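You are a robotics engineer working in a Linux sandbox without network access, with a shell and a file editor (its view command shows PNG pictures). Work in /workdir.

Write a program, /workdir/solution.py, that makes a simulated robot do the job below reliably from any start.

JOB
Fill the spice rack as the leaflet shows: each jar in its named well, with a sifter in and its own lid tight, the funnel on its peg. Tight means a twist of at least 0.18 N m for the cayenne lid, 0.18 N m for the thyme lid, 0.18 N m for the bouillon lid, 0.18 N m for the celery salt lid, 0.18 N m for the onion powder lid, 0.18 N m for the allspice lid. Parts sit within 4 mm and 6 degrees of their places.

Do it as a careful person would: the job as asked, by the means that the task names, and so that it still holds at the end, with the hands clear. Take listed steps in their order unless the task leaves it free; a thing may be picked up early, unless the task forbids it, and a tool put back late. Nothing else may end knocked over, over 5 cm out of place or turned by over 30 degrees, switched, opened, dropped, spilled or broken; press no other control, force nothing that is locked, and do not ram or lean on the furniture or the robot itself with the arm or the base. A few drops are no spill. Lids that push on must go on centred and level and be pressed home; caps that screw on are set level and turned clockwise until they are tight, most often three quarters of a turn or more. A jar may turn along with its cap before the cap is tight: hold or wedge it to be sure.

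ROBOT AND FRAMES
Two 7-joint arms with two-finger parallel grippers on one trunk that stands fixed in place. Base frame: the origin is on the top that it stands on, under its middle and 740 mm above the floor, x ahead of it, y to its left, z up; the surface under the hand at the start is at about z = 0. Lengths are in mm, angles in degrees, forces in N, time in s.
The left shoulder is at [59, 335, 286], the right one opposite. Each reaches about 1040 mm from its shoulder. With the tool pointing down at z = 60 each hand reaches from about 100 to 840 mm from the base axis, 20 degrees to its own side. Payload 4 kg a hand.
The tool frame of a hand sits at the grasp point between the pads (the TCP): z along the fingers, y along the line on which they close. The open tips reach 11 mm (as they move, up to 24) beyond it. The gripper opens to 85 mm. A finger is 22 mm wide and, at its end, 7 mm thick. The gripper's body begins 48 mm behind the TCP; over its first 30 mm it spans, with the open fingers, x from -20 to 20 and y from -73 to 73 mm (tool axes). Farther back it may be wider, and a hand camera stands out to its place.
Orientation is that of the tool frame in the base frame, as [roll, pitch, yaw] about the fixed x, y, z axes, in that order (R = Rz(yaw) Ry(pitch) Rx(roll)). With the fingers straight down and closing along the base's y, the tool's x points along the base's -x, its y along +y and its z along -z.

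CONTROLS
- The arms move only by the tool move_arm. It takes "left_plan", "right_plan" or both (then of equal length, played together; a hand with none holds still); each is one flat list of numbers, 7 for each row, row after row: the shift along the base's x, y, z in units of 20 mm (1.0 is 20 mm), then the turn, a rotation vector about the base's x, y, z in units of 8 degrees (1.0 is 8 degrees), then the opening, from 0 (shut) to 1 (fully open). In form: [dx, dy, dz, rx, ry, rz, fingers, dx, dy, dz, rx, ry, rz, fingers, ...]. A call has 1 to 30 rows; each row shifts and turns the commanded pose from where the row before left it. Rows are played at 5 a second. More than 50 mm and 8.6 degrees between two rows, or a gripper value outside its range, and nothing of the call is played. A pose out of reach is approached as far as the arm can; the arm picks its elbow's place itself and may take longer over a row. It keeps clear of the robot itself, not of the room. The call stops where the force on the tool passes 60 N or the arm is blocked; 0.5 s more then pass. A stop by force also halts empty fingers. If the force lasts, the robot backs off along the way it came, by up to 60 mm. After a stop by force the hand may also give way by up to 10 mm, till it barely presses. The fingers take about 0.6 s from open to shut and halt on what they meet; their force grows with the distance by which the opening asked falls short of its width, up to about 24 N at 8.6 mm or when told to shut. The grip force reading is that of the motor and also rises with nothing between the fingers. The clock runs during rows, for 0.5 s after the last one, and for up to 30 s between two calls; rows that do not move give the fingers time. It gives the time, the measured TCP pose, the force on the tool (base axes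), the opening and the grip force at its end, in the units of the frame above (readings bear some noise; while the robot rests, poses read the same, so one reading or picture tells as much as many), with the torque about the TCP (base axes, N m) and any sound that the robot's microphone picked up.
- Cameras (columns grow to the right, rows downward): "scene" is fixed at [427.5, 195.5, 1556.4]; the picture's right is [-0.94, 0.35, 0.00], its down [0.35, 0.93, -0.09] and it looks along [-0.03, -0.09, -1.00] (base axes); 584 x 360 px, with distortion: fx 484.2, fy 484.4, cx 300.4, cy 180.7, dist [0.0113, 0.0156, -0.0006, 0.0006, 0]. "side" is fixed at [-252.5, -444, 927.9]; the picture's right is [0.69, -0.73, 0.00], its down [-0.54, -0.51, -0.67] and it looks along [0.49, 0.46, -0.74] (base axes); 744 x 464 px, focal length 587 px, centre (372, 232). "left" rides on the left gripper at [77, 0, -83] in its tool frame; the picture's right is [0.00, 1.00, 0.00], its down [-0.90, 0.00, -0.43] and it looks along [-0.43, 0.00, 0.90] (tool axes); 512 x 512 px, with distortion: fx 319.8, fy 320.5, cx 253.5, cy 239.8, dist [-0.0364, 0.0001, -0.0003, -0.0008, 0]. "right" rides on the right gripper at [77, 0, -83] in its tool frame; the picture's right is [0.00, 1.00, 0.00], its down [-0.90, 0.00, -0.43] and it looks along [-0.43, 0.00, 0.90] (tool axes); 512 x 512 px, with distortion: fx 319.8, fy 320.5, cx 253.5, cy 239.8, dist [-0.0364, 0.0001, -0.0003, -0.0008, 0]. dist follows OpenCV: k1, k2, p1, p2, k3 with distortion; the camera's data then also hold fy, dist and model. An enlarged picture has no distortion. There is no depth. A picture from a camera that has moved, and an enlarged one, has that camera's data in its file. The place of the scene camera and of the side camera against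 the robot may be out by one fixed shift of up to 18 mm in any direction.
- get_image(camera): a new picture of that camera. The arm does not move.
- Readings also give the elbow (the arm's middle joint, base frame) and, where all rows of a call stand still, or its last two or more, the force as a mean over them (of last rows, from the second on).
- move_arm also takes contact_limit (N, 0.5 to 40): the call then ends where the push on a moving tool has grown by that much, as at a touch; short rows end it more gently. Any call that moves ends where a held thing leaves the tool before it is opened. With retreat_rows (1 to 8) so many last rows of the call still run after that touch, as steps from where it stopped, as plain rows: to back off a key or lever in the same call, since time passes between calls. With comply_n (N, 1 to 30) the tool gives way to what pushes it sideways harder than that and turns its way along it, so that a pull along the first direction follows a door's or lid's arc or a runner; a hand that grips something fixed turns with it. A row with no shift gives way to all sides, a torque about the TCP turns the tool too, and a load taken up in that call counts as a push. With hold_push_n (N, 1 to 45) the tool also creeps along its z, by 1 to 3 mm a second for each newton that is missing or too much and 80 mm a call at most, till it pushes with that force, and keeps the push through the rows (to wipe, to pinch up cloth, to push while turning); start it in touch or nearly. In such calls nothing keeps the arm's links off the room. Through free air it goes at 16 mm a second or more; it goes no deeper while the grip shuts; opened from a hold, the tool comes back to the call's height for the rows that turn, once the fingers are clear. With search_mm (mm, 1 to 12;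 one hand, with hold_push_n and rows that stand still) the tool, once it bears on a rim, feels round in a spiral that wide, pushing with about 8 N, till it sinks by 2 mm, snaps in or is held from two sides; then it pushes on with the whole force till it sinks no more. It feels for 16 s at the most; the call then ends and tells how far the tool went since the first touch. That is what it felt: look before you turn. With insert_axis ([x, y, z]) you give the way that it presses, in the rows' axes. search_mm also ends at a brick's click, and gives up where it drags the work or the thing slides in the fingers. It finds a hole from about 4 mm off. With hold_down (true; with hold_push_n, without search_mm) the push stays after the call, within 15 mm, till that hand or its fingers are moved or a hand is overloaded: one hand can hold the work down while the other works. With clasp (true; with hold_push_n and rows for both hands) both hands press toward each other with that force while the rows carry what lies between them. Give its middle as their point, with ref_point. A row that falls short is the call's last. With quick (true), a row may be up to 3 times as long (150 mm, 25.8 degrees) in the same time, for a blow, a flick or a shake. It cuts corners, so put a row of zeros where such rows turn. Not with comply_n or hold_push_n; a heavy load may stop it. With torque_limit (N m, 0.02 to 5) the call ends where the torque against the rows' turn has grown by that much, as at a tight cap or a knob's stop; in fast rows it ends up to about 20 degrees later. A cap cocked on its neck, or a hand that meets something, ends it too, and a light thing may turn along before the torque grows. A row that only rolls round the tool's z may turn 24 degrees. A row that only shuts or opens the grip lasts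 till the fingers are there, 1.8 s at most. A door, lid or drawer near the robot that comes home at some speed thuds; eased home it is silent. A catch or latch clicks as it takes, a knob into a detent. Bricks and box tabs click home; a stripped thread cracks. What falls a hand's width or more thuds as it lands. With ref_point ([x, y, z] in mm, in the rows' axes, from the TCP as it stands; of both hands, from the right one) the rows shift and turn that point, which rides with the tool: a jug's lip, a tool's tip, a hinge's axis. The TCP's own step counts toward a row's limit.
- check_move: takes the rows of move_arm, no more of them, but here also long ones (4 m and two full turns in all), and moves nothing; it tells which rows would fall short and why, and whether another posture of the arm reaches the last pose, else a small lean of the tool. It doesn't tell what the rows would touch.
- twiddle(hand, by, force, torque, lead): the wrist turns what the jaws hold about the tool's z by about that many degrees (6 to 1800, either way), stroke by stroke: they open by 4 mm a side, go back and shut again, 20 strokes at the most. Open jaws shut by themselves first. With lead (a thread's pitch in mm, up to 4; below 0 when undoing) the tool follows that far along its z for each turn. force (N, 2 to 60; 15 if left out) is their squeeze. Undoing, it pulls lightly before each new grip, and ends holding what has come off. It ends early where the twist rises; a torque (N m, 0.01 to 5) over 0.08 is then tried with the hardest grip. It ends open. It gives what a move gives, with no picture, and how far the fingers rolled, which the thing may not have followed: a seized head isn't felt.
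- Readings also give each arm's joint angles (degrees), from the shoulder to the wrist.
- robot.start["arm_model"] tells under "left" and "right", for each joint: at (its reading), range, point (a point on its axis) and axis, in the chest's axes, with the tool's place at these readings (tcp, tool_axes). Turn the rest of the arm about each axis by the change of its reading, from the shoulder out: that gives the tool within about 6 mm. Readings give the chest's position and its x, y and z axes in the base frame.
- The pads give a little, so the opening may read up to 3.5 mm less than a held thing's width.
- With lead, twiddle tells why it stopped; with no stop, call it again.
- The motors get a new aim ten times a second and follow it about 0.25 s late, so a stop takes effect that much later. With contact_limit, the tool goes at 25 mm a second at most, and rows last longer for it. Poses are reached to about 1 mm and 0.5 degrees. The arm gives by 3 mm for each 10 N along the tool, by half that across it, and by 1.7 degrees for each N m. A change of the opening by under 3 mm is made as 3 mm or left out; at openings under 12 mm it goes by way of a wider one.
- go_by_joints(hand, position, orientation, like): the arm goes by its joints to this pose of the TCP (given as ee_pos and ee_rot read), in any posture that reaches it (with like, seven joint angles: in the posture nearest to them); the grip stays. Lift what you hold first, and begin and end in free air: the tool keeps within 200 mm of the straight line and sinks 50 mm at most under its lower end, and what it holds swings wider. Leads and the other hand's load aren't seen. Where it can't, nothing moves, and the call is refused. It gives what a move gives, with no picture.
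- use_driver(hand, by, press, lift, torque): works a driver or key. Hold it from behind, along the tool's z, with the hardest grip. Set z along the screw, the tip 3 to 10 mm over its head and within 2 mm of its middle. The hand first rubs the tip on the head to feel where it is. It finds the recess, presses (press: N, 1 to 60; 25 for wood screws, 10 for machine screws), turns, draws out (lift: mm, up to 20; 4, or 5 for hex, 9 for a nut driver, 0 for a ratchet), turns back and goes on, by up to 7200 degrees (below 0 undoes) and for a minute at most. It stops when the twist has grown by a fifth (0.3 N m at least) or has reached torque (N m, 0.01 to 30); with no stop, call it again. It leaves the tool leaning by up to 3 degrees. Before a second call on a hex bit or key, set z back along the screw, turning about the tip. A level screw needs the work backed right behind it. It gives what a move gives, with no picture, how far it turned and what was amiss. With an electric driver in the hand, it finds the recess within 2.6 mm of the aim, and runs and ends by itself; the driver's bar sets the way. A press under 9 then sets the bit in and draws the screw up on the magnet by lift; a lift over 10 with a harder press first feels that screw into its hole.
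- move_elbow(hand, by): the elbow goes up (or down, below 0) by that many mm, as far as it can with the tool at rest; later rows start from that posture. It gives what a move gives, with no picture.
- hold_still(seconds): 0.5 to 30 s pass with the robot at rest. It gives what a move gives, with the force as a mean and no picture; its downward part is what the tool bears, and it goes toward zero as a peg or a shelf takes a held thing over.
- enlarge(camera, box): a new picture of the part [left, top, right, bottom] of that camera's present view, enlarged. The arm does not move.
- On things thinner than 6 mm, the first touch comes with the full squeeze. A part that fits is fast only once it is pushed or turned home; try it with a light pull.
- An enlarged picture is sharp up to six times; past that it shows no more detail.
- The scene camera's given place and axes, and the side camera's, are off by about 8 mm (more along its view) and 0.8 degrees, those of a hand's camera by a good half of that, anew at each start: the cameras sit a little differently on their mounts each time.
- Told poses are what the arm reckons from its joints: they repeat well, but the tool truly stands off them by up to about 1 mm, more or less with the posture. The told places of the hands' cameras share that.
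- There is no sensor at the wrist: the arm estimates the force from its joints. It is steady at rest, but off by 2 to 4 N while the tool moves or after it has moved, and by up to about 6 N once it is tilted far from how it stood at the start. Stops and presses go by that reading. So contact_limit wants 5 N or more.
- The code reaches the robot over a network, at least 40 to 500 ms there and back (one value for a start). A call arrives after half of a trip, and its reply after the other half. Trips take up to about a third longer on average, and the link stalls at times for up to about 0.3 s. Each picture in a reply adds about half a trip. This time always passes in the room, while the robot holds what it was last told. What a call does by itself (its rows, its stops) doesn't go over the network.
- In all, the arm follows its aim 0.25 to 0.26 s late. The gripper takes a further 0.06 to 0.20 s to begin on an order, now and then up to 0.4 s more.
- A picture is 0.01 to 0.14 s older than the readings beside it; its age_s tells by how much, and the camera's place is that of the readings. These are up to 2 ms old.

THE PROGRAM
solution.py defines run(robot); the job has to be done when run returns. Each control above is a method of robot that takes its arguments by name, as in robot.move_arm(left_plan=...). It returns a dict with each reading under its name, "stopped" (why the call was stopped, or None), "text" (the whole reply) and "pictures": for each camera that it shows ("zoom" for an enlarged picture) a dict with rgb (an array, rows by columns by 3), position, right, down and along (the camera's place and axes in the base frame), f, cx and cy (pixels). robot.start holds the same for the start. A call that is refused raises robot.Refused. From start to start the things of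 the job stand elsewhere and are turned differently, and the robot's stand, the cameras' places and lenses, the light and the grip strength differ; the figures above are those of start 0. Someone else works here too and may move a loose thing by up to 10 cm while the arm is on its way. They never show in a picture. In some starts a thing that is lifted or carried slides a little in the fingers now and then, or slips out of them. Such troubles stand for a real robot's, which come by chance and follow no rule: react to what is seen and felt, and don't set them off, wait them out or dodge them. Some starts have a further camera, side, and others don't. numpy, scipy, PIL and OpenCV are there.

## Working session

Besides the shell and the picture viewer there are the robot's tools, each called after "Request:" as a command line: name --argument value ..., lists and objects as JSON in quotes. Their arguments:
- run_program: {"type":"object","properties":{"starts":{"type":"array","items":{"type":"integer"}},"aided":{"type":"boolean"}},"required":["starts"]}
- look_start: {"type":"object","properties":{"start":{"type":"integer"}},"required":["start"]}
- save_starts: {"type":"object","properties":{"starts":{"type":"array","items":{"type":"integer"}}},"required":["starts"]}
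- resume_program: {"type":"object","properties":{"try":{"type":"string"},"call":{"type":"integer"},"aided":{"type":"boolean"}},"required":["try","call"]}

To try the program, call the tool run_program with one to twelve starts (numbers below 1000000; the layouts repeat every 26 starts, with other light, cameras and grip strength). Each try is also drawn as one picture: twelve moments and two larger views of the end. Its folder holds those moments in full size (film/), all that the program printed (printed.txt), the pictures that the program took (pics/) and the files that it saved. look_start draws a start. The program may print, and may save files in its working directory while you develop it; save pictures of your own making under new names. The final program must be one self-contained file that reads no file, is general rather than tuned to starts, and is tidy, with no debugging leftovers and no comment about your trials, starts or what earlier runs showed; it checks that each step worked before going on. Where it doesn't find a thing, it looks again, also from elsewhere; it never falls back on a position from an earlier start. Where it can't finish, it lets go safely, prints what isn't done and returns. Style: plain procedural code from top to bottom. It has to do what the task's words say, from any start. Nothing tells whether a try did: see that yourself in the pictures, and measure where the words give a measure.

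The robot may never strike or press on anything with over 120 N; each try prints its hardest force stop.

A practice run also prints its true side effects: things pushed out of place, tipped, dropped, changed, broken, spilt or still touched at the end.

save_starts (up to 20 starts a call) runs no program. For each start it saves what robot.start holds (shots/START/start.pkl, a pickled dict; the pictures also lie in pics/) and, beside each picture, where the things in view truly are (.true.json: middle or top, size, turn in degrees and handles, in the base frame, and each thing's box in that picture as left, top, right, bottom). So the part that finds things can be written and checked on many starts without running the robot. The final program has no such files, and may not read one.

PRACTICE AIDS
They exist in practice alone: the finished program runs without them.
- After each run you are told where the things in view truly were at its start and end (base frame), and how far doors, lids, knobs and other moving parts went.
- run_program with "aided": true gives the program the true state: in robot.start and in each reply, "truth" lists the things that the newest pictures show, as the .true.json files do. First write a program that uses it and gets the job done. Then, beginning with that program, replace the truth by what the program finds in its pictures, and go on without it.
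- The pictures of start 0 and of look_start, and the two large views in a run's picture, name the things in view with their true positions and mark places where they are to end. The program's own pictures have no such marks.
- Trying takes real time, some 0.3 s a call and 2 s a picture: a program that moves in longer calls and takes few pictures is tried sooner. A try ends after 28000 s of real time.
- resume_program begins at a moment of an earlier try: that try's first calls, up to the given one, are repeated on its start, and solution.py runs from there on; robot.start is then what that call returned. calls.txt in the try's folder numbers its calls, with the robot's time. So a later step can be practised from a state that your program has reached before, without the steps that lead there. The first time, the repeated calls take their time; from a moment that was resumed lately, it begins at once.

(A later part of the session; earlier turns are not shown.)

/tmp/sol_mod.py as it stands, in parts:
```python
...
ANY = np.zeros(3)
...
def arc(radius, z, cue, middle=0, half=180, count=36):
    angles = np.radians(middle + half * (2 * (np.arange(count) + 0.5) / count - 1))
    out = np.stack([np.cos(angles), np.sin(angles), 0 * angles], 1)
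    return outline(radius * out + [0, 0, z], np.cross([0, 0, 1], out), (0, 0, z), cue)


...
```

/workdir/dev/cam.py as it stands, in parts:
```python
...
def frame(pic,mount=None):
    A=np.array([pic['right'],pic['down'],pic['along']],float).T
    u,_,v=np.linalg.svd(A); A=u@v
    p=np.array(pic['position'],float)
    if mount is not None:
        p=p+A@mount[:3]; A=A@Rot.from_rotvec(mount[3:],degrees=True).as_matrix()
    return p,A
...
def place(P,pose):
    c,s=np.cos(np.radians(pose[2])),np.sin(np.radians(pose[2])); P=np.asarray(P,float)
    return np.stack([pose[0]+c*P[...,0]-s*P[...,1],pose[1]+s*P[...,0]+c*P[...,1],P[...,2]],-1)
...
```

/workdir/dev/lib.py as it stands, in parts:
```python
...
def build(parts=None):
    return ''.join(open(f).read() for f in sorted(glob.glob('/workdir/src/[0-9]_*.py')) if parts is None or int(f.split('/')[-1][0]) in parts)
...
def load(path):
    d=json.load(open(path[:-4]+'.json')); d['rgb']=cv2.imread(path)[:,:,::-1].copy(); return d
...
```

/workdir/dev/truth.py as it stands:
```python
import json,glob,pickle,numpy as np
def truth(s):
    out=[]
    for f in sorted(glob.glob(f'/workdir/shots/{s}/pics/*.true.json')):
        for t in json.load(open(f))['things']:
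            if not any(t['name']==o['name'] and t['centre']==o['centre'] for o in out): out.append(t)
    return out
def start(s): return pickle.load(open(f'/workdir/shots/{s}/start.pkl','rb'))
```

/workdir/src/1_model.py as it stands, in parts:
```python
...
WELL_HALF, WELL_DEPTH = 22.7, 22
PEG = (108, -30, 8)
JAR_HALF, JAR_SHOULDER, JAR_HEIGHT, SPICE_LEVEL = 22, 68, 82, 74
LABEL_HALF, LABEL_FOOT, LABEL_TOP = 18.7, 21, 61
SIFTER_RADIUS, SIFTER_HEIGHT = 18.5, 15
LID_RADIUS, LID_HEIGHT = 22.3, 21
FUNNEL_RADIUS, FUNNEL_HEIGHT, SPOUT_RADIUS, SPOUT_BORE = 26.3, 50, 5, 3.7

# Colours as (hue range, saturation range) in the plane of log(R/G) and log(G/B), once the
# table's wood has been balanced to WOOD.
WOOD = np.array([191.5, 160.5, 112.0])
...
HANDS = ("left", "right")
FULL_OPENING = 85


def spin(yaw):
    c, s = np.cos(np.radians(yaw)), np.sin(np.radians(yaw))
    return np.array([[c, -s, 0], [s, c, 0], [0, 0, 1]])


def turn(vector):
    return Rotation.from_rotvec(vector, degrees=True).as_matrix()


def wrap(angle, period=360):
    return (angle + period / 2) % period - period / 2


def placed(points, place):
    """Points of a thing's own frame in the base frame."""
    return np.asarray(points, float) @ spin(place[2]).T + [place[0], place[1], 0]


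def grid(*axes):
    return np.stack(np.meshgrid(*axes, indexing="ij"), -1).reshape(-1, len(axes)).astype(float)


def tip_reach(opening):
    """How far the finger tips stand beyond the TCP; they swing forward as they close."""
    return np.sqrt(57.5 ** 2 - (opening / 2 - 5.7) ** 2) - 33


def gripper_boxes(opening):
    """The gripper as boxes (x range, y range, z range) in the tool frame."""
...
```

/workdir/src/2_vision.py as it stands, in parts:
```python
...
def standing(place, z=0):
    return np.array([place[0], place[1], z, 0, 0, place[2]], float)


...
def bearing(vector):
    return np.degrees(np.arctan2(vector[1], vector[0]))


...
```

View /workdir/start0/pics/000_side.png

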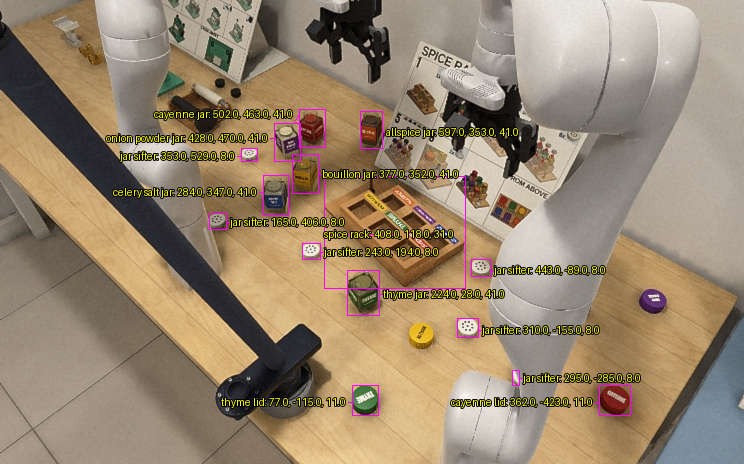

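```bash
cd /workdir; ls runs/004_start25/pics/*.png | tr '\n' ' '; cut -c1-230 runs/004_start25/printed.txt | head -40; cat dev/mont.py dev/cam.py dev/meas.py
```

```text
runs/004_start25/pics/000_left.png runs/004_start25/pics/000_right.png runs/004_start25/pics/000_scene.png runs/004_start25/pics/000_side.png runs/004_start25/pics/002_left.png runs/004_start25/pics/005_left.png runs/004_start25/pics/007_left.png runs/004_start25/pics/010_left.png runs/004_start25/pics/012_left.png runs/004_start25/pics/015_left.png runs/004_start25/pics/017_left.png runs/004_start25/pics/020_left.png runs/004_start25/pics/023_left.png runs/004_start25/pics/024_zoom.png runs/004_start25/pics/026_left.png runs/004_start25/pics/027_zoom.png runs/004_start25/pics/030_left.png runs/004_start25/pics/031_zoom.png runs/004_start25/pics/034_left.png runs/004_start25/pics/035_zoom.png runs/004_start25/pics/037_left.png runs/004_start25/pics/038_zoom.png runs/004_start25/pics/041_left.png runs/004_start25/pics/042_zoom.png runs/004_start25/pics/045_left.png runs/004_start25/pics/046_zoom.png runs/004_start25/pics/048_left.png runs/004_start25/pics/049_zoom.png runs/004_start25/pics/055_right.png runs/004_start25/pics/058_right.png runs/004_start25/pics/060_right.png runs/004_start25/pics/063_right.png runs/004_start25/pics/065_right.png runs/004_start25/pics/068_right.png runs/004_start25/pics/071_right.png runs/004_start25/pics/073_right.png runs/004_start25/pics/076_right.png runs/004_start25/pics/077_zoom.png runs/004_start25/pics/079_right.png runs/004_start25/pics/080_zoom.png runs/004_start25/pics/081_side.png left go [368.04493502 -60.41644264 276.44      ] -100 -> [368.1, -61.0, 276.1] [179.9, -0.1, -99.7] rel -48 [56.8, 27.1, 8.7, 76.8, -4.2, 76.3, 51.6] [1.6, 1.0, -0.7] [-0.23, 0.28, 0.08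] None 3.1 [("left joints allow a turn about 
left go [372.8890873 -58.8890873 276.44     ] -45 -> [372.8, -59.2, 277.1] [-180.0, 0.2, -45.1] rel 6 [64.0, 28.0, 21.4, 76.4, -10.2, 77.6, 2.4] [0.9, 0.1, -0.5] [-0.23, 0.0, 0.04] None 6.0 [("left joints allow a turn about the to
left go [395.85891902 -28.14108098 243.90183162] -135 -> [395.3, -28.1, 242.8] [-179.7, -10.2, -135.0] rel -88 [39.5, 27.8, -1.2, 82.8, -10.3, 70.2, 98.0] [1.6, 0.5, -0.3] [-0.4, 0.16, 0.07] None 10.2 [("left joints allow a turn a
left go [375.89365427 -53.78446276 228.04      ] -170 -> [375.3, -53.5, 228.6] [-180.0, 0.3, -170.3] rel -119 [45.9, 29.3, -7.5, 82.5, 4.3, 68.4, 116.3] [1.5, 1.3, -0.4] [-0.39, 0.13, -0.08] None 12.9 [("left joints allow a turn a
left go [296.98594938 -67.69802011 213.38044411] -170 -> [297.2, -67.8, 213.7] [-179.9, 24.7, -169.7] rel -111 [76.1, 24.2, 1.3, 99.5, 28.9, 57.5, 78.8] [3.5, -1.2, 0.8] [-0.07, 0.58, -0.1] None 15.1 [("left joints allow a turn ab
left go [369.   -48.   228.04] -90 -> [368.6, -48.0, 227.5] [-180.0, 0.0, -90.0] rel -39 [58.2, 28.0, 11.9, 84.8, -6.0, 67.8, 44.6] [1.8, -0.6, -0.2] [-0.22, 0.09, -0.1] None 19.3 [("left joints allow a turn about the tool's z of"
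left go [381.72792206 -42.27207794 324.84      ] 45 -> [380.9, -43.2, 324.6] [179.8, -0.1, 45.0] rel 94 [74.5, 28.4, 43.8, 72.0, -19.2, 86.6, -78.3] [1.6, 0.4, -1.2] [-0.18, 0.2, -0.02] None 24.3 [("left joints allow a turn about 
left go [369.  -57.  247.4] 90 -> [369.7, -56.8, 246.8] [-179.9, 0.1, 90.2] rel 141 [82.2, 34.7, 53.7, 82.1, -28.2, 77.2, -117.5] [1.6, -0.3, -0.3] [-0.16, 0.16, -0.03] None 27.0 [("left joints allow a turn about the tool's z of",
left go [189.67599389  76.33060721 164.64      ] 20 -> [189.5, 77.0, 165.5] [179.8, 0.2, 19.4] rel 83 [96.7, 9.7, 39.5, 128.3, -9.3, 44.4, -70.4] [2.1, -0.2, -0.3] [-0.07, 0.09, -0.14] None 30.4 [("left joints allow a turn about t
left go [150.79624882 180.61386054 189.64      ] 10 -> [150.7, 180.7, 188.6] [-180.0, -0.2, 10.4] rel 69 [101.8, -12.6, 35.7, 140.1, 9.7, 50.6, -83.4] [1.0, 0.1, 0.2] [-0.06, 0.08, -0.15] None 32.9 [("left joints allow a turn abou
left go [222.12834094 193.19163297 180.68178738] 10 -> [222.2, 192.1, 181.2] [-179.8, 30.3, 9.6] rel 50 [65.5, 27.3, 62.7, 122.5, -28.6, 79.2, 5.7] [-0.4, 0.7, -2.4] [-0.37, 0.08, 0.29] None 36.5 [("left joints allow a turn about 
left go [465.54823736 124.4735161  189.64      ] 116 -> [465.7, 123.9, 189.3] [179.8, -0.3, 116.4] rel 143 [72.4, 52.9, 88.0, 96.7, -52.9, 84.2, -94.7] [1.2, -0.3, -0.4] [-0.15, 0.2, -0.22] None 42.2 [("left joints allow a turn ab
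left go [433.79591724 189.57542001 180.68178738] 116 -> [433.1, 189.0, 180.7] [179.7, 30.4, 115.7] rel 137 [57.4, 34.9, 83.2, 128.3, -71.9, 72.5, -50.8] [0.7, 0.2, -1.9] [-0.47, -0.18, -0.14] None 45.1 [("left joints allow a turn 
left go [415.5086759  218.95195318 189.64      ] 42 -> [415.3, 219.4, 188.9] [179.8, -0.1, 41.9] rel 59 [70.0, 34.0, 79.1, 112.3, -37.2, 65.6, -17.6] [2.1, 0.6, 0.3] [-0.43, 0.26, 0.03] None 49.8 [("left joints allow a turn about 
left go [337.6235478  426.35464996 189.64      ] -83 -> [336.9, 426.4, 188.8] [-179.5, -0.2, -82.9] rel -102 [27.0, 8.9, 53.3, 124.9, -9.8, 49.7, 115.2] [1.9, 0.0, -0.6] [0.03, 0.1, 0.05] None 55.2 [("left joints allow a turn abou
left go [462.45084958 300.46204624 140.68178738] -83 -> [461.8, 301.4, 141.6] [179.8, 29.9, -82.9] rel -79 [56.9, 44.0, 54.5, 102.1, -6.9, 58.3, 78.2] [3.0, 1.2, 0.7] [-0.47, 0.4, 0.11] None 58.9 [("left joints allow a turn about 
left go [350. 450. 350.] -90 -> [350.6, 448.0, 348.8] [-180.0, 0.1, -90.1] rel -112 [45.9, -2.8, 66.4, 99.9, 2.7, 81.1, 110.1] [1.8, 0.5, 0.2] [-0.26, 0.36, -0.12] None 63.0 [("left joints allow a turn about the tool's z of", [130
right go [368.04493502 -49.58355736 276.44      ] 100 -> [367.0, -48.6, 276.5] [180.0, 0.1, 100.1] rel 58 [35.0, 17.0, -9.9, 92.3, 3.2, 71.0, 54.6] [0.9, -1.9, 0.2] [0.38, -0.01, 0.05] None 72.3 [("right joints allow a turn about 
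right go [372.8890873 -51.1109127 276.44     ] 45 -> [372.1, -50.9, 276.7] [-180.0, -0.1, 44.5] rel 3 [41.2, 16.7, -0.6, 92.3, 0.2, 70.9, 2.7] [0.2, -0.8, -1.0] [0.25, -0.02, 0.04] None 75.5 [("right joints allow a turn about the 
right go [395.85891902 -81.85891902 243.90183162] 135 -> [396.9, -82.3, 244.0] [-179.9, -10.1, 135.3] rel 99 [17.7, 21.2, -15.7, 94.3, -4.6, 67.7, 104.7] [0.6, 0.7, -0.1] [-0.06, 0.11, 0.09] None 79.7 [("right joints allow a turn 
right go [375.89365427 -56.21553724 228.04      ] 170 -> [375.3, -55.6, 228.0] [179.8, 0.1, 170.1] rel 129 [24.3, 21.0, -22.6, 97.8, 8.8, 62.7, 120.6] [1.7, -1.7, 1.6] [0.37, 0.14, 0.05] None 82.2 [("right joints allow a turn abou
right go [296.98594938 -42.30197989 213.38044411] 170 -> [296.9, -43.3, 214.3] [-179.9, 24.9, 170.1] rel 119 [62.0, 12.5, -10.0, 117.7, 35.0, 51.8, 75.8] [0.2, -0.1, 0.2] [0.16, 0.07, -0.06] None 84.5 [("right joints allow a turn 
right go [369.   -62.   228.04] 90 -> [370.0, -61.6, 227.6] [-179.8, 0.0, 89.7] rel 49 [42.0, 18.4, 1.9, 99.6, -0.9, 62.2, 49.9] [-0.4, 2.2, 1.3] [-0.27, -0.03, 0.01] None 88.7 [("right joints allow a turn about the tool's z of", 
right go [381.72792206 -67.72792206 324.84      ] -45 -> [381.8, -66.1, 325.2] [-180.0, -0.2, -45.1] rel -84 [61.0, 15.4, 29.1, 86.7, -7.3, 79.9, -76.6] [0.4, -1.0, -0.2] [0.37, -0.02, -0.07] None 93.8 [("right joints allow a turn
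right go [369.  -53.  247.4] -90 -> [370.0, -53.7, 246.7] [179.7, 0.4, -90.0] rel -132 [67.2, 19.5, 35.3, 97.5, -12.6, 66.9, -118.5] [0.8, -0.9, 0.7] [0.16, 0.05, 0.01] None 96.5 [("right joints allow a turn about the tool's z of"
right go [ 157.11250463 -232.75        149.64      ] 30 -> [174.3, -216.8, 158.2] [-179.7, -0.1, 20.7] rel -15 [37.9, -6.4, -5.2, 145.1, -1.2, 41.1, -21.5] [1.3, -0.5, 0.1] [0.25, 0.1, 0.07] None 101.6 [("right joints allow a turn
right go [ 219.84089369 -196.53374769  140.68178738] 30 -> [220.2, -196.5, 140.2] [179.6, 30.2, 29.8] rel -10 [34.5, 25.8, -1.6, 119.2, -2.3, 65.2, -4.6] [2.1, -1.1, 0.1] [0.23, 0.1, 0.02] None 104.7 [("right joints allow a turn a
import sys,cv2,numpy as np
def mont(ims,out,cols=4,w=None,labels=None):
    ims=[cv2.imread(i) if isinstance(i,str) else i for i in ims]
    w=w or ims[0].shape[1]; h=int(round(w*ims[0].shape[0]/ims[0].shape[1]))
    ims=[cv2.resize(i,(w,h),interpolation=cv2.INTER_AREA if i.shape[1]>w else cv2.INTER_CUBIC) for i in ims]
    if labels:
        for i,l in zip(ims,labels):
            cv2.putText(i,str(l),(3,14),0,0.45,(0,0,0),3);cv2.putText(i,str(l),(3,14),0,0.45,(0,255,255),1)
    while len(ims)%cols: ims.append(ims[0]*0)
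    cv2.imwrite(out,np.vstack([np.hstack(ims[r:r+cols]) for r in range(0,len(ims),cols)]))
if __name__=='__main__':
    mont(sys.argv[4:],sys.argv[1],int(sys.argv[2]),int(sys.argv[3]),[a.split('/')[-1][:-4] for a in sys.argv[4:]])
import numpy as np, cv2, json
from scipy.spatial.transform import Rotation as Rot
def load(path):
    d=json.load(open(path[:-4]+'.json')); d['rgb']=cv2.imread(path)[:,:,::-1].copy(); return d
def frame(pic,mount=None):
    A=np.array([pic['right'],pic['down'],pic['along']],float).T
    u,_,v=np.linalg.svd(A); A=u@v
    p=np.array(pic['position'],float)
    if mount is not None:
        p=p+A@mount[:3]; A=A@Rot.from_rotvec(mount[3:],degrees=True).as_matrix()
    return p,A
def project(pic,P,mount=None):
    p,A=frame(pic,mount)
    q=(np.asarray(P,float)-p)@A
    x=q[...,0]/q[...,2]; y=q[...,1]/q[...,2]
    if 'dist' in pic:
        k1,k2,p1,p2,k3=pic['dist']; r=x*x+y*y; g=1+r*(k1+r*(k2+r*k3))
        x,y=x*g+2*p1*x*y+p2*(r+2*x*x), y*g+p1*(r+2*y*y)+2*p2*x*y
    return np.stack([pic['f']*x+pic['cx'],pic.get('fy',pic['f'])*y+pic['cy']],-1)
def place(P,pose):
    c,s=np.cos(np.radians(pose[2])),np.sin(np.radians(pose[2])); P=np.asarray(P,float)
    return np.stack([pose[0]+c*P[...,0]-s*P[...,1],pose[1]+s*P[...,0]+c*P[...,1],P[...,2]],-1)
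def rect(pic,pose,z,hx,hy,res,mount=None):
    X,Y=np.meshgrid(np.arange(-hx,hx,res),np.arange(hy,-hy,-res))
    uv=project(pic,place(np.stack([X,Y,X*0+z],-1),pose),mount).astype(np.float32)
    return cv2.remap(pic['rgb'],uv[...,0],uv[...,1],cv2.INTER_CUBIC)
from cam import *
from mont import mont
m=np.load('m25.npy')
P='../runs/004_start25/pics/'
def plane(pic,o,ex,ey,xs,ys,res,mount,step=10):
    X,Y=np.meshgrid(np.arange(xs[0],xs[1],res),np.arange(ys[1],ys[0],-res))
    W=np.array(o,float)+X[...,None]*np.array(ex)+Y[...,None]*np.array(ey)
    uv=project(pic,W,mount).astype(np.float32)
    im=cv2.remap(pic['rgb'],uv[...,0],uv[...,1],cv2.INTER_CUBIC)[:,:,::-1].copy()
    for x in range(xs[0],xs[1],step):
        for y in range(ys[0],ys[1],step): cv2.drawMarker(im,(int((x-xs[0])/res),int((ys[1]-y)/res)),(255,255,0),cv2.MARKER_CROSS,7)
        cv2.putText(im,str(x),(int((x-xs[0])/res),im.shape[0]-3),0,.4,(255,0,0))
    for y in range(ys[0],ys[1],step): cv2.putText(im,str(y),(0,int((ys[1]-y)/res)),0,.4,(255,0,0))
    return im
def ax(a): c,s=np.cos(np.radians(a)),np.sin(np.radians(a)); return np.array([c,s,0]),np.array([-s,c,0])
if __name__=='__main__':
  o=[]
  for n,c,a in (('031',(170,184),10),('038',(457,142),116)):
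    ex,ey=ax(a);pic=load(P+n+'_zoom.png');c=np.array([*c,0.])
    o.append(plane(pic,c+22*ex,ey,[0,0,1],(-40,40),(-10,90),.16,m[0]))
    o.append(plane(pic,c,ey,[0,0,1],(-40,40),(10,110),.16,m[0]))
  for n,c,a in (('027',(170,184),10),('042',(430,232),42)):
    ex,ey=ax(a);pic=load(P+n+'_zoom.png');c=np.array([*c,0.])
    for z in (66,76): o.append(plane(pic,c+[0,0,z],ey,-ex,(-40,40),(-50,50),.16,m[0]))
  mont(o,'../v/a.png',4,440)
```

```bash
cd /workdir; P=runs/004_start25/pics; python3 dev/mont.py v/a.png 3 512 $P/027_zoom.png $P/031_zoom.png $P/038_zoom.png $P/026_left.png $P/041_left.png $P/010_left.png
```

```text
(no output)
```

View /workdir/v/a.png

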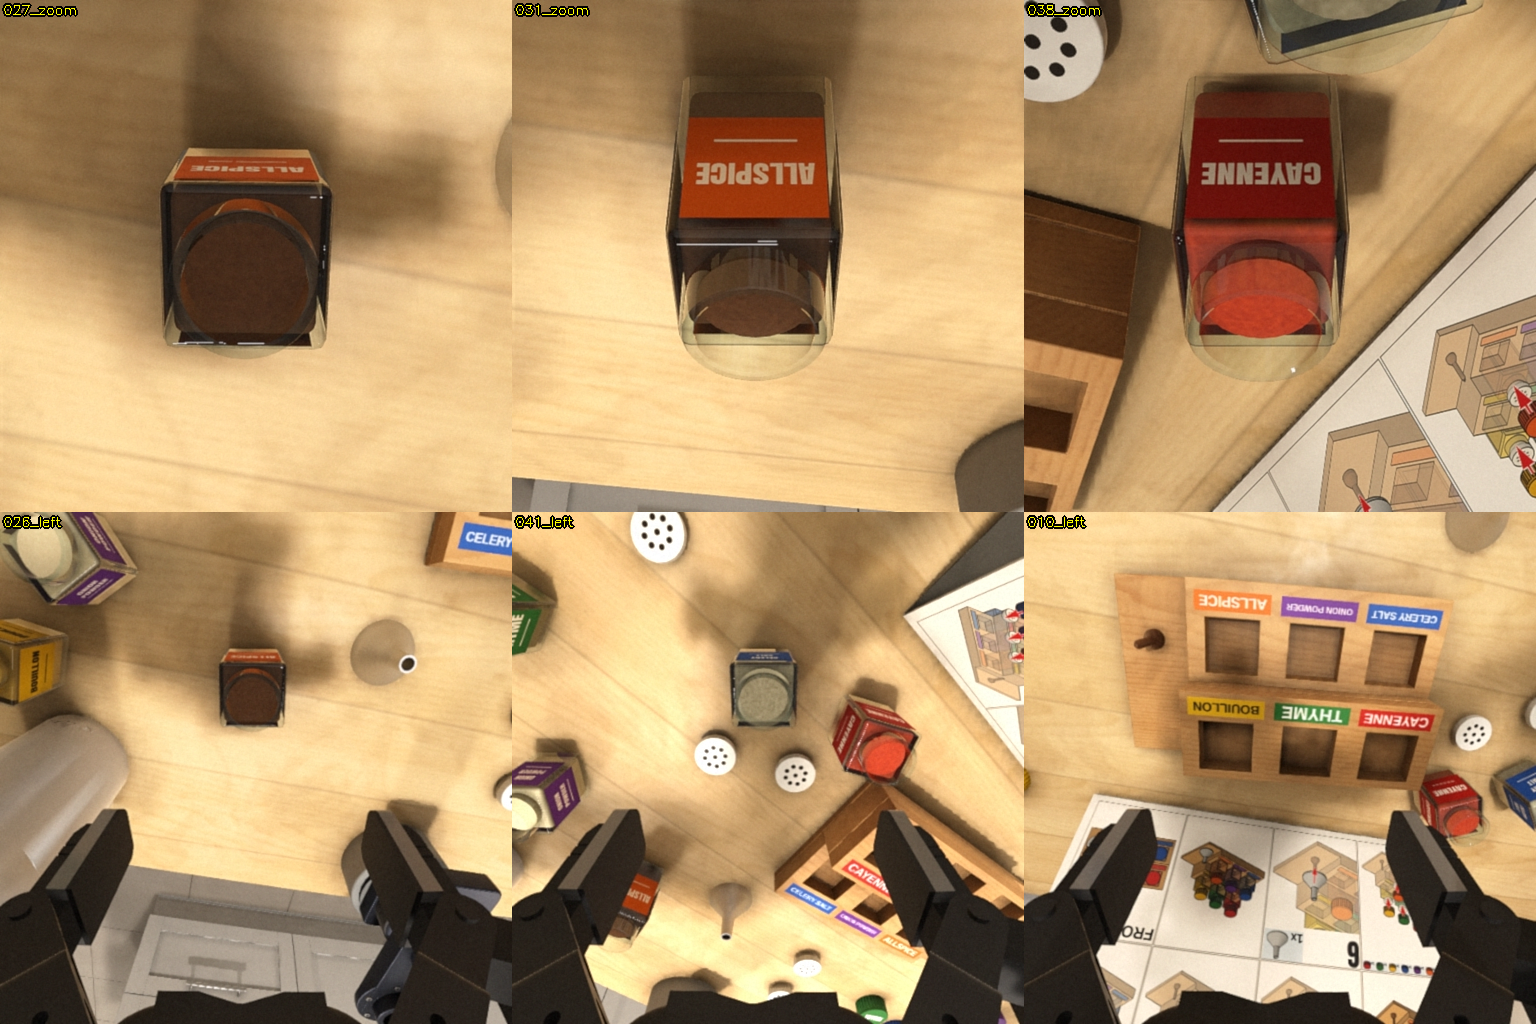

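```bash
cd /workdir; cat > src/3_motion.py <<'EOF'


# ---------------------------------------------------------------------------------------------
# Keeping clear. A solid is a rounded rectangle drawn out along its z: (middle, axes, half sizes,
# corner radius). A stance is (x, y, z, azimuth of the camera, lean about the closing line).
# ---------------------------------------------------------------------------------------------

def heading(azimuth, lean):
    return spin(azimuth) @ np.diag([1.0, -1, -1]) @ turn([0, lean, 0])


def tool_at(stance):
    return np.asarray(stance[:3], float), heading(stance[3], stance[4])


def backed(stance, distance):
    """The stance drawn back along the tool's own axis."""
    return np.asarray(stance, float) - [*(distance * heading(stance[3], stance[4])[:, 2]), 0, 0]


def raised(stance, height):
    return np.asarray(stance, float) + [0, 0, height, 0, 0]


def block(place, xs, ys, zs, radius=0):
    low, high = np.array([xs, ys, zs], float).T
    return placed((low + high) / 2, place), spin(place[2]), (high - low) / 2, radius


def rod(start, end, radius):
    start, end = np.array(start, float), np.array(end, float)
    axes = np.linalg.svd([end - start])[2][::-1].T
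    return (start + end) / 2, axes, np.array([0, 0, np.linalg.norm(end - start) / 2]), radius


def distances(points, solid):
    middle, axes, half, radius = solid
    q = abs((points - middle) @ axes) - half
    flat = np.hypot(*np.maximum(q[..., :2], 0).T).T + np.minimum(q[..., :2].max(-1), 0) - radius
    return np.hypot(np.maximum(flat, 0), np.maximum(q[..., 2], 0)) + np.minimum(np.maximum(flat, q[..., 2]), 0)


def thing_solid(thing):
    pose = thing["pose"]
    half, radius, height = SHAPES[thing["kind"]]
    return block(pose[[0, 1, 5]], (-half, half), (-half, half), (pose[2], pose[2] + height), radius)


def rack_solids(rack):
    return [block(rack, (-140, 140), (-80, 80), (0, PEG[2])), block(rack, (-140, 76), (-80, 3), (0, 30)),
            block(rack, (-140, 76), (3, 80), (0, 62)), block(rack, (PEG[0],) * 2, (PEG[1],) * 2, (0, PEG_TOP), 6)]


def leaflet_solids(leaflet):
    """The leaning sheet with its prop, and the wall behind it."""
    axes = spin(leaflet[2]) @ turn([62, 0, 0])
    sheet = placed([0, 0, 0], leaflet) + axes @ [0, 150, -15], axes, np.array([215, 155, 20]), 0
    return [sheet, block(leaflet, (-215, 215), (110, 200), (0, 200)), block(leaflet, (-2000, 2000), (215, 600), (0, 1500))]


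def shoulder(hand):
    return np.array([60.0, 332 if hand == "left" else -332, 286])


def robot_solids(hand):
    """The mast, both arms' columns, and the other arm as it stands."""
    other = other_hand(hand)
    position, axes = tool(other)
    elbow, wrist = world["readings"][other + "_elbow"], position - WRIST * axes[:, 2]
    solids = [block((0, 0, 0), (-116, 73), (-30, 30), (80, 110)), rod((0, 0, 0), (0, 0, 50), 50),
              rod((0, 0, 0), (0, 0, 100), 35), rod((-12, 0, 105), (-160, 0, 690), 19),
              rod(shoulder(other), elbow, 60), rod(elbow, wrist, 55), rod(wrist, position + 25 * axes[:, 2], 100)]
    return solids + [rod(shoulder(h) * [1, 1, 0], shoulder(h) + [0, 0, 50], 52) for h in HANDS]


def obstacles(hand, ignore=()):
    solids = robot_solids(hand)
    if "rack" in world:
        solids += rack_solids(world["rack"])
    if "leaflet" in world:
        solids += leaflet_solids(world["leaflet"])
    return solids + [thing_solid(t) for t in world["things"] if not t["hand"] and not any(t is i for i in ignore)]


def box_points(box, spacing):
    return grid(*(np.linspace(low, high, int(np.ceil((high - low) / spacing)) + 1) for low, high in box))


def hand_points(opening, thing=None, grip=None):
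    """Points all over the hand, and over a thing that it holds at grip, in the tool frame."""
    boxes = gripper_boxes(opening)
    points = [box_points(box, 12) for box in boxes[:10]] + [box_points(box, 24) for box in boxes[10:]]
    points += [arc(40 if z > -170 else 55, z, ANY, count=12)[:, 0] for z in range(-100, -WRIST - 50, -35)]
    if thing:
        half, radius, height = SHAPES[thing["kind"]]
        body = np.vstack([box_points(((-half, half), (-half, half), (z, z)), 12) if half
                          else arc(radius, z, ANY, count=12)[:, 0] for z in np.linspace(0, height, 4)])
        points.append(body @ grip[1].T + grip[0])
    return np.vstack(points)


def clearance(stances, points, solids):
    """The least distance from the hand's points to any solid in each of these stances."""
    cloud = np.array([points @ axes.T + position for position, axes in map(tool_at, stances)])
    middles = (cloud.max(1) + cloud.min(1)) / 2
    spread = np.linalg.norm(cloud - middles[:, None], axis=2).max(1)
    least = np.full(len(cloud), 60.0)
    for solid in solids:
        near = distances(middles, solid) - spread < least
        if near.any():
            least[near] = np.minimum(least[near], distances(cloud[near], solid).min(1))
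    return least


def wrist_turn(hand, stance):
    """The camera's azimuth against the direction from the shoulder to the wrist."""
    return wrap(stance[3] - bearing(backed(stance, WRIST)[:3] - shoulder(hand)))


def in_reach(hand, stance, most_turn=150):
    wrist = backed(stance, WRIST)[:3] - shoulder(hand)
    return (255 < np.linalg.norm(wrist) < 722 and np.hypot(*wrist[:2]) > 130
            and abs(bearing(wrist)) < 150 and abs(wrist_turn(hand, stance)) <= most_turn)


# ---------------------------------------------------------------------------------------------
# Moving
# ---------------------------------------------------------------------------------------------

def other_hand(hand):
    return HANDS[1 - HANDS.index(hand)]


def call(control, **arguments):
    reply = getattr(world["robot"], control)(**arguments)
    world["readings"].update(reply)
    return reply


def reading(hand, name):
    return np.array(world["readings"][hand + "_" + name], float)


def tool(hand):
    return reading(hand, "ee_pos"), Rotation.from_euler("xyz", reading(hand, "ee_rot"), degrees=True).as_matrix()


def stance_of(hand):
    position, axes = tool(hand)
    return np.array([*position, bearing(axes[:, 1]) + 90, np.degrees(np.arctan2(axes[2, 0], -axes[2, 2]))])


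def rows_through(hand, poses, opening):
    rows, (position, axes) = [], tool(hand)
    for next_position, next_axes in poses:
        rotation = Rotation.from_matrix(next_axes @ axes.T).as_rotvec(degrees=True)
        count = int(max(np.linalg.norm(next_position - position) / 49.5, np.linalg.norm(rotation) / 8.5)) + 1
        rows += [[*(next_position - position) / 20 / count, *rotation / 8 / count, opening / FULL_OPENING]] * count
        position, axes = next_position, next_axes
    return np.array(rows)


def play(hand, poses, opening=None, **options):
    """Take the tool through these poses; gives why it stopped short, or None."""
    if opening is not None:
        world["opening"][hand] = opening
    rows = rows_through(hand, poses, world["opening"][hand])
    for first in range(0, len(rows), 30):
        stopped = call("move_arm", **{hand + "_plan": rows[first:first + 30].ravel().tolist()}, **options)["stopped"]
        if stopped:
            return stopped
    return None


def line(start, end, step=45):
    start, end = np.array(start, float), np.array(end, float)
    end[3] = start[3] + wrap(end[3] - start[3])
    count = int(max(np.linalg.norm((end - start)[:3]) / step, np.hypot(*(end - start)[3:]) / 8)) + 1
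    return list(np.linspace(start, end, count + 1)[1:])


def slide(hand, stance, opening=None, step=45, **options):
    """Go straight to a stance nearby."""
    return play(hand, map(tool_at, line(stance_of(hand), stance, step)), opening, **options)


def set_fingers(hand, opening):
    world["opening"][hand] = opening
    call("move_arm", **{hand + "_plan": [0, 0, 0, 0, 0, 0, opening / FULL_OPENING]})


def swing(hand, start, end, first_turn, draw_in):
    """Stances along which the wrist swings round the shoulder, drawn in by so much on the way."""
    ends = []
    for stance, turned in ((start, first_turn), (end, wrist_turn(hand, end))):
        wrist = backed(stance, WRIST)[:3] - shoulder(hand)
        ends.append([np.hypot(*wrist[:2]), bearing(wrist), wrist[2], turned, stance[4]])
    shares = np.linspace(0, 1, 81)
    radius, around, height, turned, lean = np.linspace(*ends, len(shares)).T
    radius -= np.clip(radius - 260, 0, draw_in * np.sin(np.pi * shares))
    wrists = shoulder(hand) + np.stack([radius * np.cos(np.radians(around)), radius * np.sin(np.radians(around)), height], 1)
    fine = np.array([backed(s, -WRIST) for s in np.column_stack([wrists, around + turned, lean])])
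    steps = np.diff(fine, axis=0)
    effort = np.r_[0, np.cumsum(np.maximum(np.linalg.norm(steps[:, :3], axis=1) / 47, np.hypot(*steps[:, 3:].T) / 8.1))]
    marks = np.linspace(0, effort[-1], int(effort[-1]) + 2)[1:]
    return list(np.array([np.interp(marks, effort, column) for column in fine.T]).T)


def route(hand, goal):
    """Stances that lead to the goal well clear of everything known, or None."""
    start, thing = stance_of(hand), held(hand)
    points = hand_points(max(world["opening"][hand], reading(hand, "grip_width")), thing, thing and thing["grip"])
    solids = obstacles(hand)
    joint = reading(hand, "joint angles")[6] * (-1 if hand == "left" else 1)
    first_turn = joint + wrap(wrist_turn(hand, start) - joint)
    room = clearance([start, goal], points, solids)
    for level, draw_in in itertools.product((170, 240, 320, 420), (0, 120, 300)):
        up, down = (backed(s, max(level - s[2], 0) / np.cos(np.radians(s[4]))) for s in (start, goal))
        legs = [line(start, up) * (level > start[2]), swing(hand, up, down, first_turn, draw_in), line(down, goal) * (level > goal[2])]
        needs = [min(room[0] - 2, 5), min(*clearance([up, down], points, solids) - 2, 30), min(room[1] - 2, 5)]
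        if needs[1] > min(room.min() - 3, 12) and all(not leg or clearance(leg, points, solids).min() >= need for leg, need in zip(legs, needs)):
            stances = legs[0] + legs[1] + legs[2]
            if all(np.linalg.norm(backed(s, WRIST)[:3] - shoulder(hand)) < 730 for s in stances):
                return stances
    return None


def travel(hand, goal, opening=None):
    """Go to a stance anywhere; tells whether the tool got there."""
    stances = route(hand, np.asarray(goal, float))
    if stances is None:
        return False
    play(hand, map(tool_at, stances), opening)
    miss = stance_of(hand) - goal
    return np.linalg.norm(miss[:3]) < 6 and abs(wrap(miss[3:])).max() < 3


def held(hand):
    return next((thing for thing in world["things"] if thing["hand"] == hand), None)
EOF
python3 - <<'EOF'
import re
p='/workdir/src/1_model.py'; s=open(p).read()
s=s.replace('PEG = (108, -30, 8)\n','PEG, PEG_TOP = (108, -30, 8), 48\n')
s=s.replace('''FULL_OPENING = 85
''','''FULL_OPENING = 85
WRIST = 310

# What is known at the moment: the robot's readings, the cameras' mounts and where things are.
world = {}
''')
s=s.replace('''
# Colours as''','''
# Each kind as a column: half the side of a square one, the radius of a round one, the height.
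SHAPES = {"jar": (JAR_HALF, 0, JAR_HEIGHT), "sifter": (0, SIFTER_RADIUS, SIFTER_HEIGHT),
          "lid": (0, LID_RADIUS, LID_HEIGHT), "funnel": (0, FUNNEL_RADIUS, FUNNEL_HEIGHT)}

# Colours as''')
open(p,'w').write(s)
EOF
cat > dev/build.py <<'EOF'
import sys; sys.path.insert(0,'/workdir/dev')
from lib import build
if len(sys.argv)>1:
    parts=[int(c) for c in sys.argv[2]] if len(sys.argv)>2 else None
    s=build(parts)+'\n\n'+open(sys.argv[1]).read()
else: s=build()
compile(s,'solution.py','exec'); open('/workdir/solution.py','w').write(s); print(len(s.splitlines()),'lines')
EOF
python3 -c "
import sys; sys.path.insert(0,'dev')
from truth import *
for t in truth(25): print(t)
print(start(25).keys())"; cat runs/004_start25/calls.txt | head -5
```

```text
{'name': 'spice rack', 'centre': [369.0, -55.0, 31.0], 'size': [280.0, 160.0, 62.0], 'yaw': -84.0, 'tilt': 0, 'foot_top_z': [0.0, 62.0], 'box': [39, -19, 295, 159]}
{'name': 'cayenne jar', 'centre': [457.0, 142.0, 41.0], 'size': [44.0, 44.0, 82.0], 'yaw': 116.0, 'tilt': 0, 'foot_top_z': [0.0, 82.0], 'box': [305, 129, 360, 183]}
{'name': 'jar sifter', 'centre': [456.0, 353.0, 8.0], 'size': [37.0, 37.0, 15.0], 'yaw': -169.0, 'tilt': 0, 'foot_top_z': [0.0, 15.0], 'box': [466, 139, 497, 168]}
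{'name': 'thyme jar', 'centre': [340.0, 407.0, 41.0], 'size': [44.0, 44.0, 82.0], 'yaw': -83.0, 'tilt': 0, 'foot_top_z': [0.0, 82.0], 'box': [522, 41, 533, 81]}
{'name': 'jar sifter', 'centre': [385.0, 152.0, 8.0], 'size': [37.0, 37.0, 15.0], 'yaw': 12.0, 'tilt': 0, 'foot_top_z': [0.0, 15.0], 'box': [326, 77, 356, 110]}
{'name': 'bouillon jar', 'centre': [155.0, 360.0, 41.0], 'size': [44.0, 44.0, 82.0], 'yaw': -8.0, 'tilt': 0, 'foot_top_z': [0.0, 82.0]}
{'name': 'jar sifter', 'centre': [350.0, 218.0, 8.0], 'size': [37.0, 37.0, 15.0], 'yaw': -132.0, 'tilt': 0, 'foot_top_z': [0.0, 15.0], 'box': [381, 45, 414, 80]}
{'name': 'celery salt jar', 'centre': [430.0, 232.0, 41.0], 'size': [44.0, 44.0, 82.0], 'yaw': 132.0, 'tilt': 0, 'foot_top_z': [0.0, 82.0], 'box': [372, 107, 442, 164]}
{'name': 'jar sifter', 'centre': [520.0, -456.0, 8.0], 'size': [37.0, 37.0, 15.0], 'yaw': 2.0, 'tilt': 0, 'foot_top_z': [0.0, 15.0]}
{'name': 'onion powder jar', 'centre': [231.0, 312.0, 41.0], 'size': [44.0, 44.0, 82.0], 'yaw': -138.0, 'tilt': 0, 'foot_top_z': [0.0, 82.0], 'box': [477, -38, 523, -17]}
{'name': 'jar sifter', 'centre': [189.0, -67.0, 8.0], 'size': [37.0, 37.0, 15.0], 'yaw': 84.0, 'tilt': 0, 'foot_top_z': [0.0, 15.0]}
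{'name': 'allspice jar', 'centre': [170.0, 184.0, 41.0], 'size': [44.0, 44.0, 82.0], 'yaw': 10.0, 'tilt': 0, 'foot_top_z': [0.0, 82.0]}
{'name': 'jar sifter', 'centre': [112.0, -91.0, 8.0], 'size': [37.0, 37.0, 15.0], 'yaw': 109.0, 'tilt': 0, 'foot_top_z': [0.0, 15.0]}
{'name': 'spice funnel', 'centre': [208.0, 83.0, 25.0], 'size': [53.0, 53.0, 50.0], 'yaw': -162.0, 'tilt': 0, 'foot_top_z': [0.0, 50.0]}
{'name': 'cayenne lid', 'centre': [594.0, -420.0, 11.0], 'size': [45.0, 45.0, 21.0], 'yaw': 109.0, 'tilt': 0, 'foot_top_z': [0.0, 21.0], 'box': [-30, 233, -25, 250]}
{'name': 'thyme lid', 'centre': [174.0, -223.0, 11.0], 'size': [45.0, 45.0, 21.0], 'yaw': -70.0, 'tilt': 0, 'foot_top_z': [0.0, 21.0]}
dict_keys(['stopped', 'text', 't', 'left_ee_pos', 'left_ee_rot', 'left_ft_force', 'left_moment', 'left_grip_width', 'left_grip_force', 'left_joint angles', 'left_elbow', 'right_ee_pos', 'right_ee_rot', 'right_ft_force', 'right_moment', 'right_grip_width', 'right_grip_force', 'right_joint angles', 'right_elbow', 'chest position', 'chest axes', 'pictures', 'arm_model'])
1 3.1 s move_arm
2 3.4 s get_image
3 6.0 s move_arm
4 6.3 s get_image
5 10.2 s move_arm
```

```bash
cd /workdir; python3 -c "
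import numpy as np; print(np.load('dev/m25.npy').round(3).tolist())"
cat > dev/exp_common.py <<'EOF'
np.set_printoptions(precision=2, suppress=True, linewidth=200)
def init(robot):
    world.update(robot=robot, readings=dict(robot.start), things=[], opening={h: robot.start[h+"_grip_width"] for h in HANDS})
    for h in HANDS: world["opening"][h]=min(world["opening"][h],85)
def show(tag, h, extra=''):
    print(tag, 't', world['readings']['t'], stance_of(h), 'F', reading(h,'ft_force'), 'M', reading(h,'moment'), 'w', reading(h,'grip_width'), reading(h,'grip_force'), extra)
def T(kind,spice,x,y,yaw=0):
    t=dict(kind=kind,spice=spice,pose=standing((x,y,yaw)),hand=None); world['things'].append(t); return t
def snap(h,zoom=None):
    r=call('get_image',camera=h)
    if zoom: call('enlarge',camera=h,box=zoom)
    return r['pictures'][h]
def take(h,t):
    p,R=tool(h); t['hand']=h; t['grip']=((t['pose'][:3]-p)@R, R.T@spin(t['pose'][5]))
EOF
cat > dev/exp1.py <<'EOF'
exec_common
def run(robot):
    init(robot)
    world['rack']=np.array([369,-55,-84.]); world['leaflet']=np.array([520,-55,-90.])
    cay=T('jar','cayenne',457,142,116)
    for x,y,a in ((340,407,-83),(155,360,-8),(430,232,132),(231,312,-138),(170,184,10)): T('jar','x',x,y,a)
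    slide('left',[300,300,420,180,0])
    print(travel('left',[140,620,400,75,0])); show('park','left',reading('left','joint angles'))
    h='right'
    print(travel(h,[457,142,200,116,0])); show('hover',h,reading(h,'joint angles'))
    snap(h)
    z=50+tip_reach(44)
    print(slide(h,[457,142,120,116,0],opening=70)); snap(h)
    print(slide(h,[457,142,z,116,0],contact_limit=8)); show('down',h)
    snap(h)
    set_fingers(h,0); show('grip',h); take(h,cay)
    snap(h)
    slide(h,[457,142,200,116,0]); show('lift',h); print(call('hold_still',seconds=0.5)['text'])
    snap(h,[128,200,384,456])
    well=placed(SPICES['cayenne'][2],world['rack'])
    print(travel(h,[*well[:2],62+z+15,6,0])); show('over',h,reading(h,'joint angles'))
    snap(h,[128,150,384,406])
    print(slide(h,[*well[:2],20+z,6,0],contact_limit=8)); show('in',h)
    print(world['readings']['text'])
    snap(h,[128,150,384,406])
    call('enlarge',camera='side',box=[250,130,450,280])
EOF
cat > dev/mk.sh <<'EOF'
#!/bin/bash
# usage: dev/mk.sh dev/expN.py parts
cd /workdir; python3 - "$1" <<'PY'
import sys
s=open(sys.argv[1]).read().replace('exec_common',open('/workdir/dev/exp_common.py').read()); open('/tmp/exp.py','w').write(s)
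PY
python3 dev/build.py /tmp/exp.py ${2:-123}
EOF
chmod +x dev/mk.sh; dev/mk.sh dev/exp1.py
```

```text
[[0.612, 2.418, 2.504, 0.45, 0.301, -0.264], [-1.724, 0.846, -3.987, -0.402, 0.85, -0.427]]
800 lines
```

Request:
run_program --starts '[25]'

```text
start 25: the program crashed; ended at 3 s after 1 calls; force stops 0; side effects: none; picture: runs/009_start25/film.png
truly, at the start (base frame, mm): spice rack middle [369.0, -55.0, 31.0], turned -84.0 degrees; cayenne jar middle [457.0, 142.0, 41.0], turned 116.0 degrees; jar sifter middle [456.0, 353.0, 8.0], turned -169.0 degrees; thyme jar middle [340.0, 407.0, 41.0], turned -83.0 degrees; jar sifter middle [385.0, 152.0, 8.0], turned 12.0 degrees; bouillon jar middle [155.0, 360.0, 41.0], turned -8.0 degrees; jar sifter middle [350.0, 218.0, 8.0], turned -132.0 degrees; celery salt jar middle [430.0, 232.0, 41.0], turned 132.0 degrees; jar sifter middle [520.0, -456.0, 8.0], turned 2.0 degrees; onion powder jar middle [231.0, 312.0, 41.0], turned -138.0 degrees; jar sifter middle [189.0, -67.0, 8.0], turned 84.0 degrees; allspice jar middle [170.0, 184.0, 41.0], turned 10.0 degrees; jar sifter middle [112.0, -91.0, 8.0], turned 109.0 degrees; spice funnel middle [208.0, 83.0, 25.0], turned -162.0 degrees; cayenne lid middle [594.0, -420.0, 11.0], turned 109.0 degrees; thyme lid middle [174.0, -223.0, 11.0], turned -70.0 degrees
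truly, at the end (base frame, mm): spice rack middle [369.0, -55.0, 31.0], turned -84.0 degrees; cayenne jar middle [457.0, 142.0, 41.0], turned 116.0 degrees; jar sifter middle [456.0, 353.0, 8.0], turned -169.0 degrees; thyme jar middle [340.0, 407.0, 41.0], turned -83.0 degrees; jar sifter middle [385.0, 152.0, 8.0], turned 12.0 degrees; bouillon jar middle [155.0, 360.0, 41.0], turned -8.0 degrees; jar sifter middle [350.0, 218.0, 8.0], turned -132.0 degrees; celery salt jar middle [430.0, 232.0, 41.0], turned 132.0 degrees; jar sifter middle [520.0, -456.0, 8.0], turned 2.0 degrees; onion powder jar middle [231.0, 312.0, 41.0], turned -138.0 degrees; jar sifter middle [189.0, -67.0, 8.0], turned 84.0 degrees; allspice jar middle [170.0, 184.0, 41.0], turned 10.0 degrees; jar sifter middle [112.0, -91.0, 8.0], turned 109.0 degrees; spice funnel middle [208.0, 83.0, 25.0], turned -162.0 degrees; cayenne lid middle [594.0, -420.0, 11.0], turned 109.0 degrees; thyme lid middle [174.0, -223.0, 11.0], turned -70.0 degrees
Traceback (most recent call last):
  File "solution.py", line 782, in run
    print(travel('left',[140,620,400,75,0])); show('park','left',reading('left','joint angles'))
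          ~~~~~~^^^^^^^^^^^^^^^^^^^^^^^^^^^
  File "solution.py", line 749, in travel
    stances = route(hand, np.asarray(goal, float))
  File "solution.py", line 738, in route
    legs = [line(start, up) * (level > start[2]), swing(hand, up, down, first_turn, draw_in), line(down, goal) * (level > goal[2])]
            ~~~~~~~~~~~~~~~~^~~~~~~~~~~~~~~~~~~~
TypeError: can't multiply sequence by non-int of type 'numpy.bool'
```

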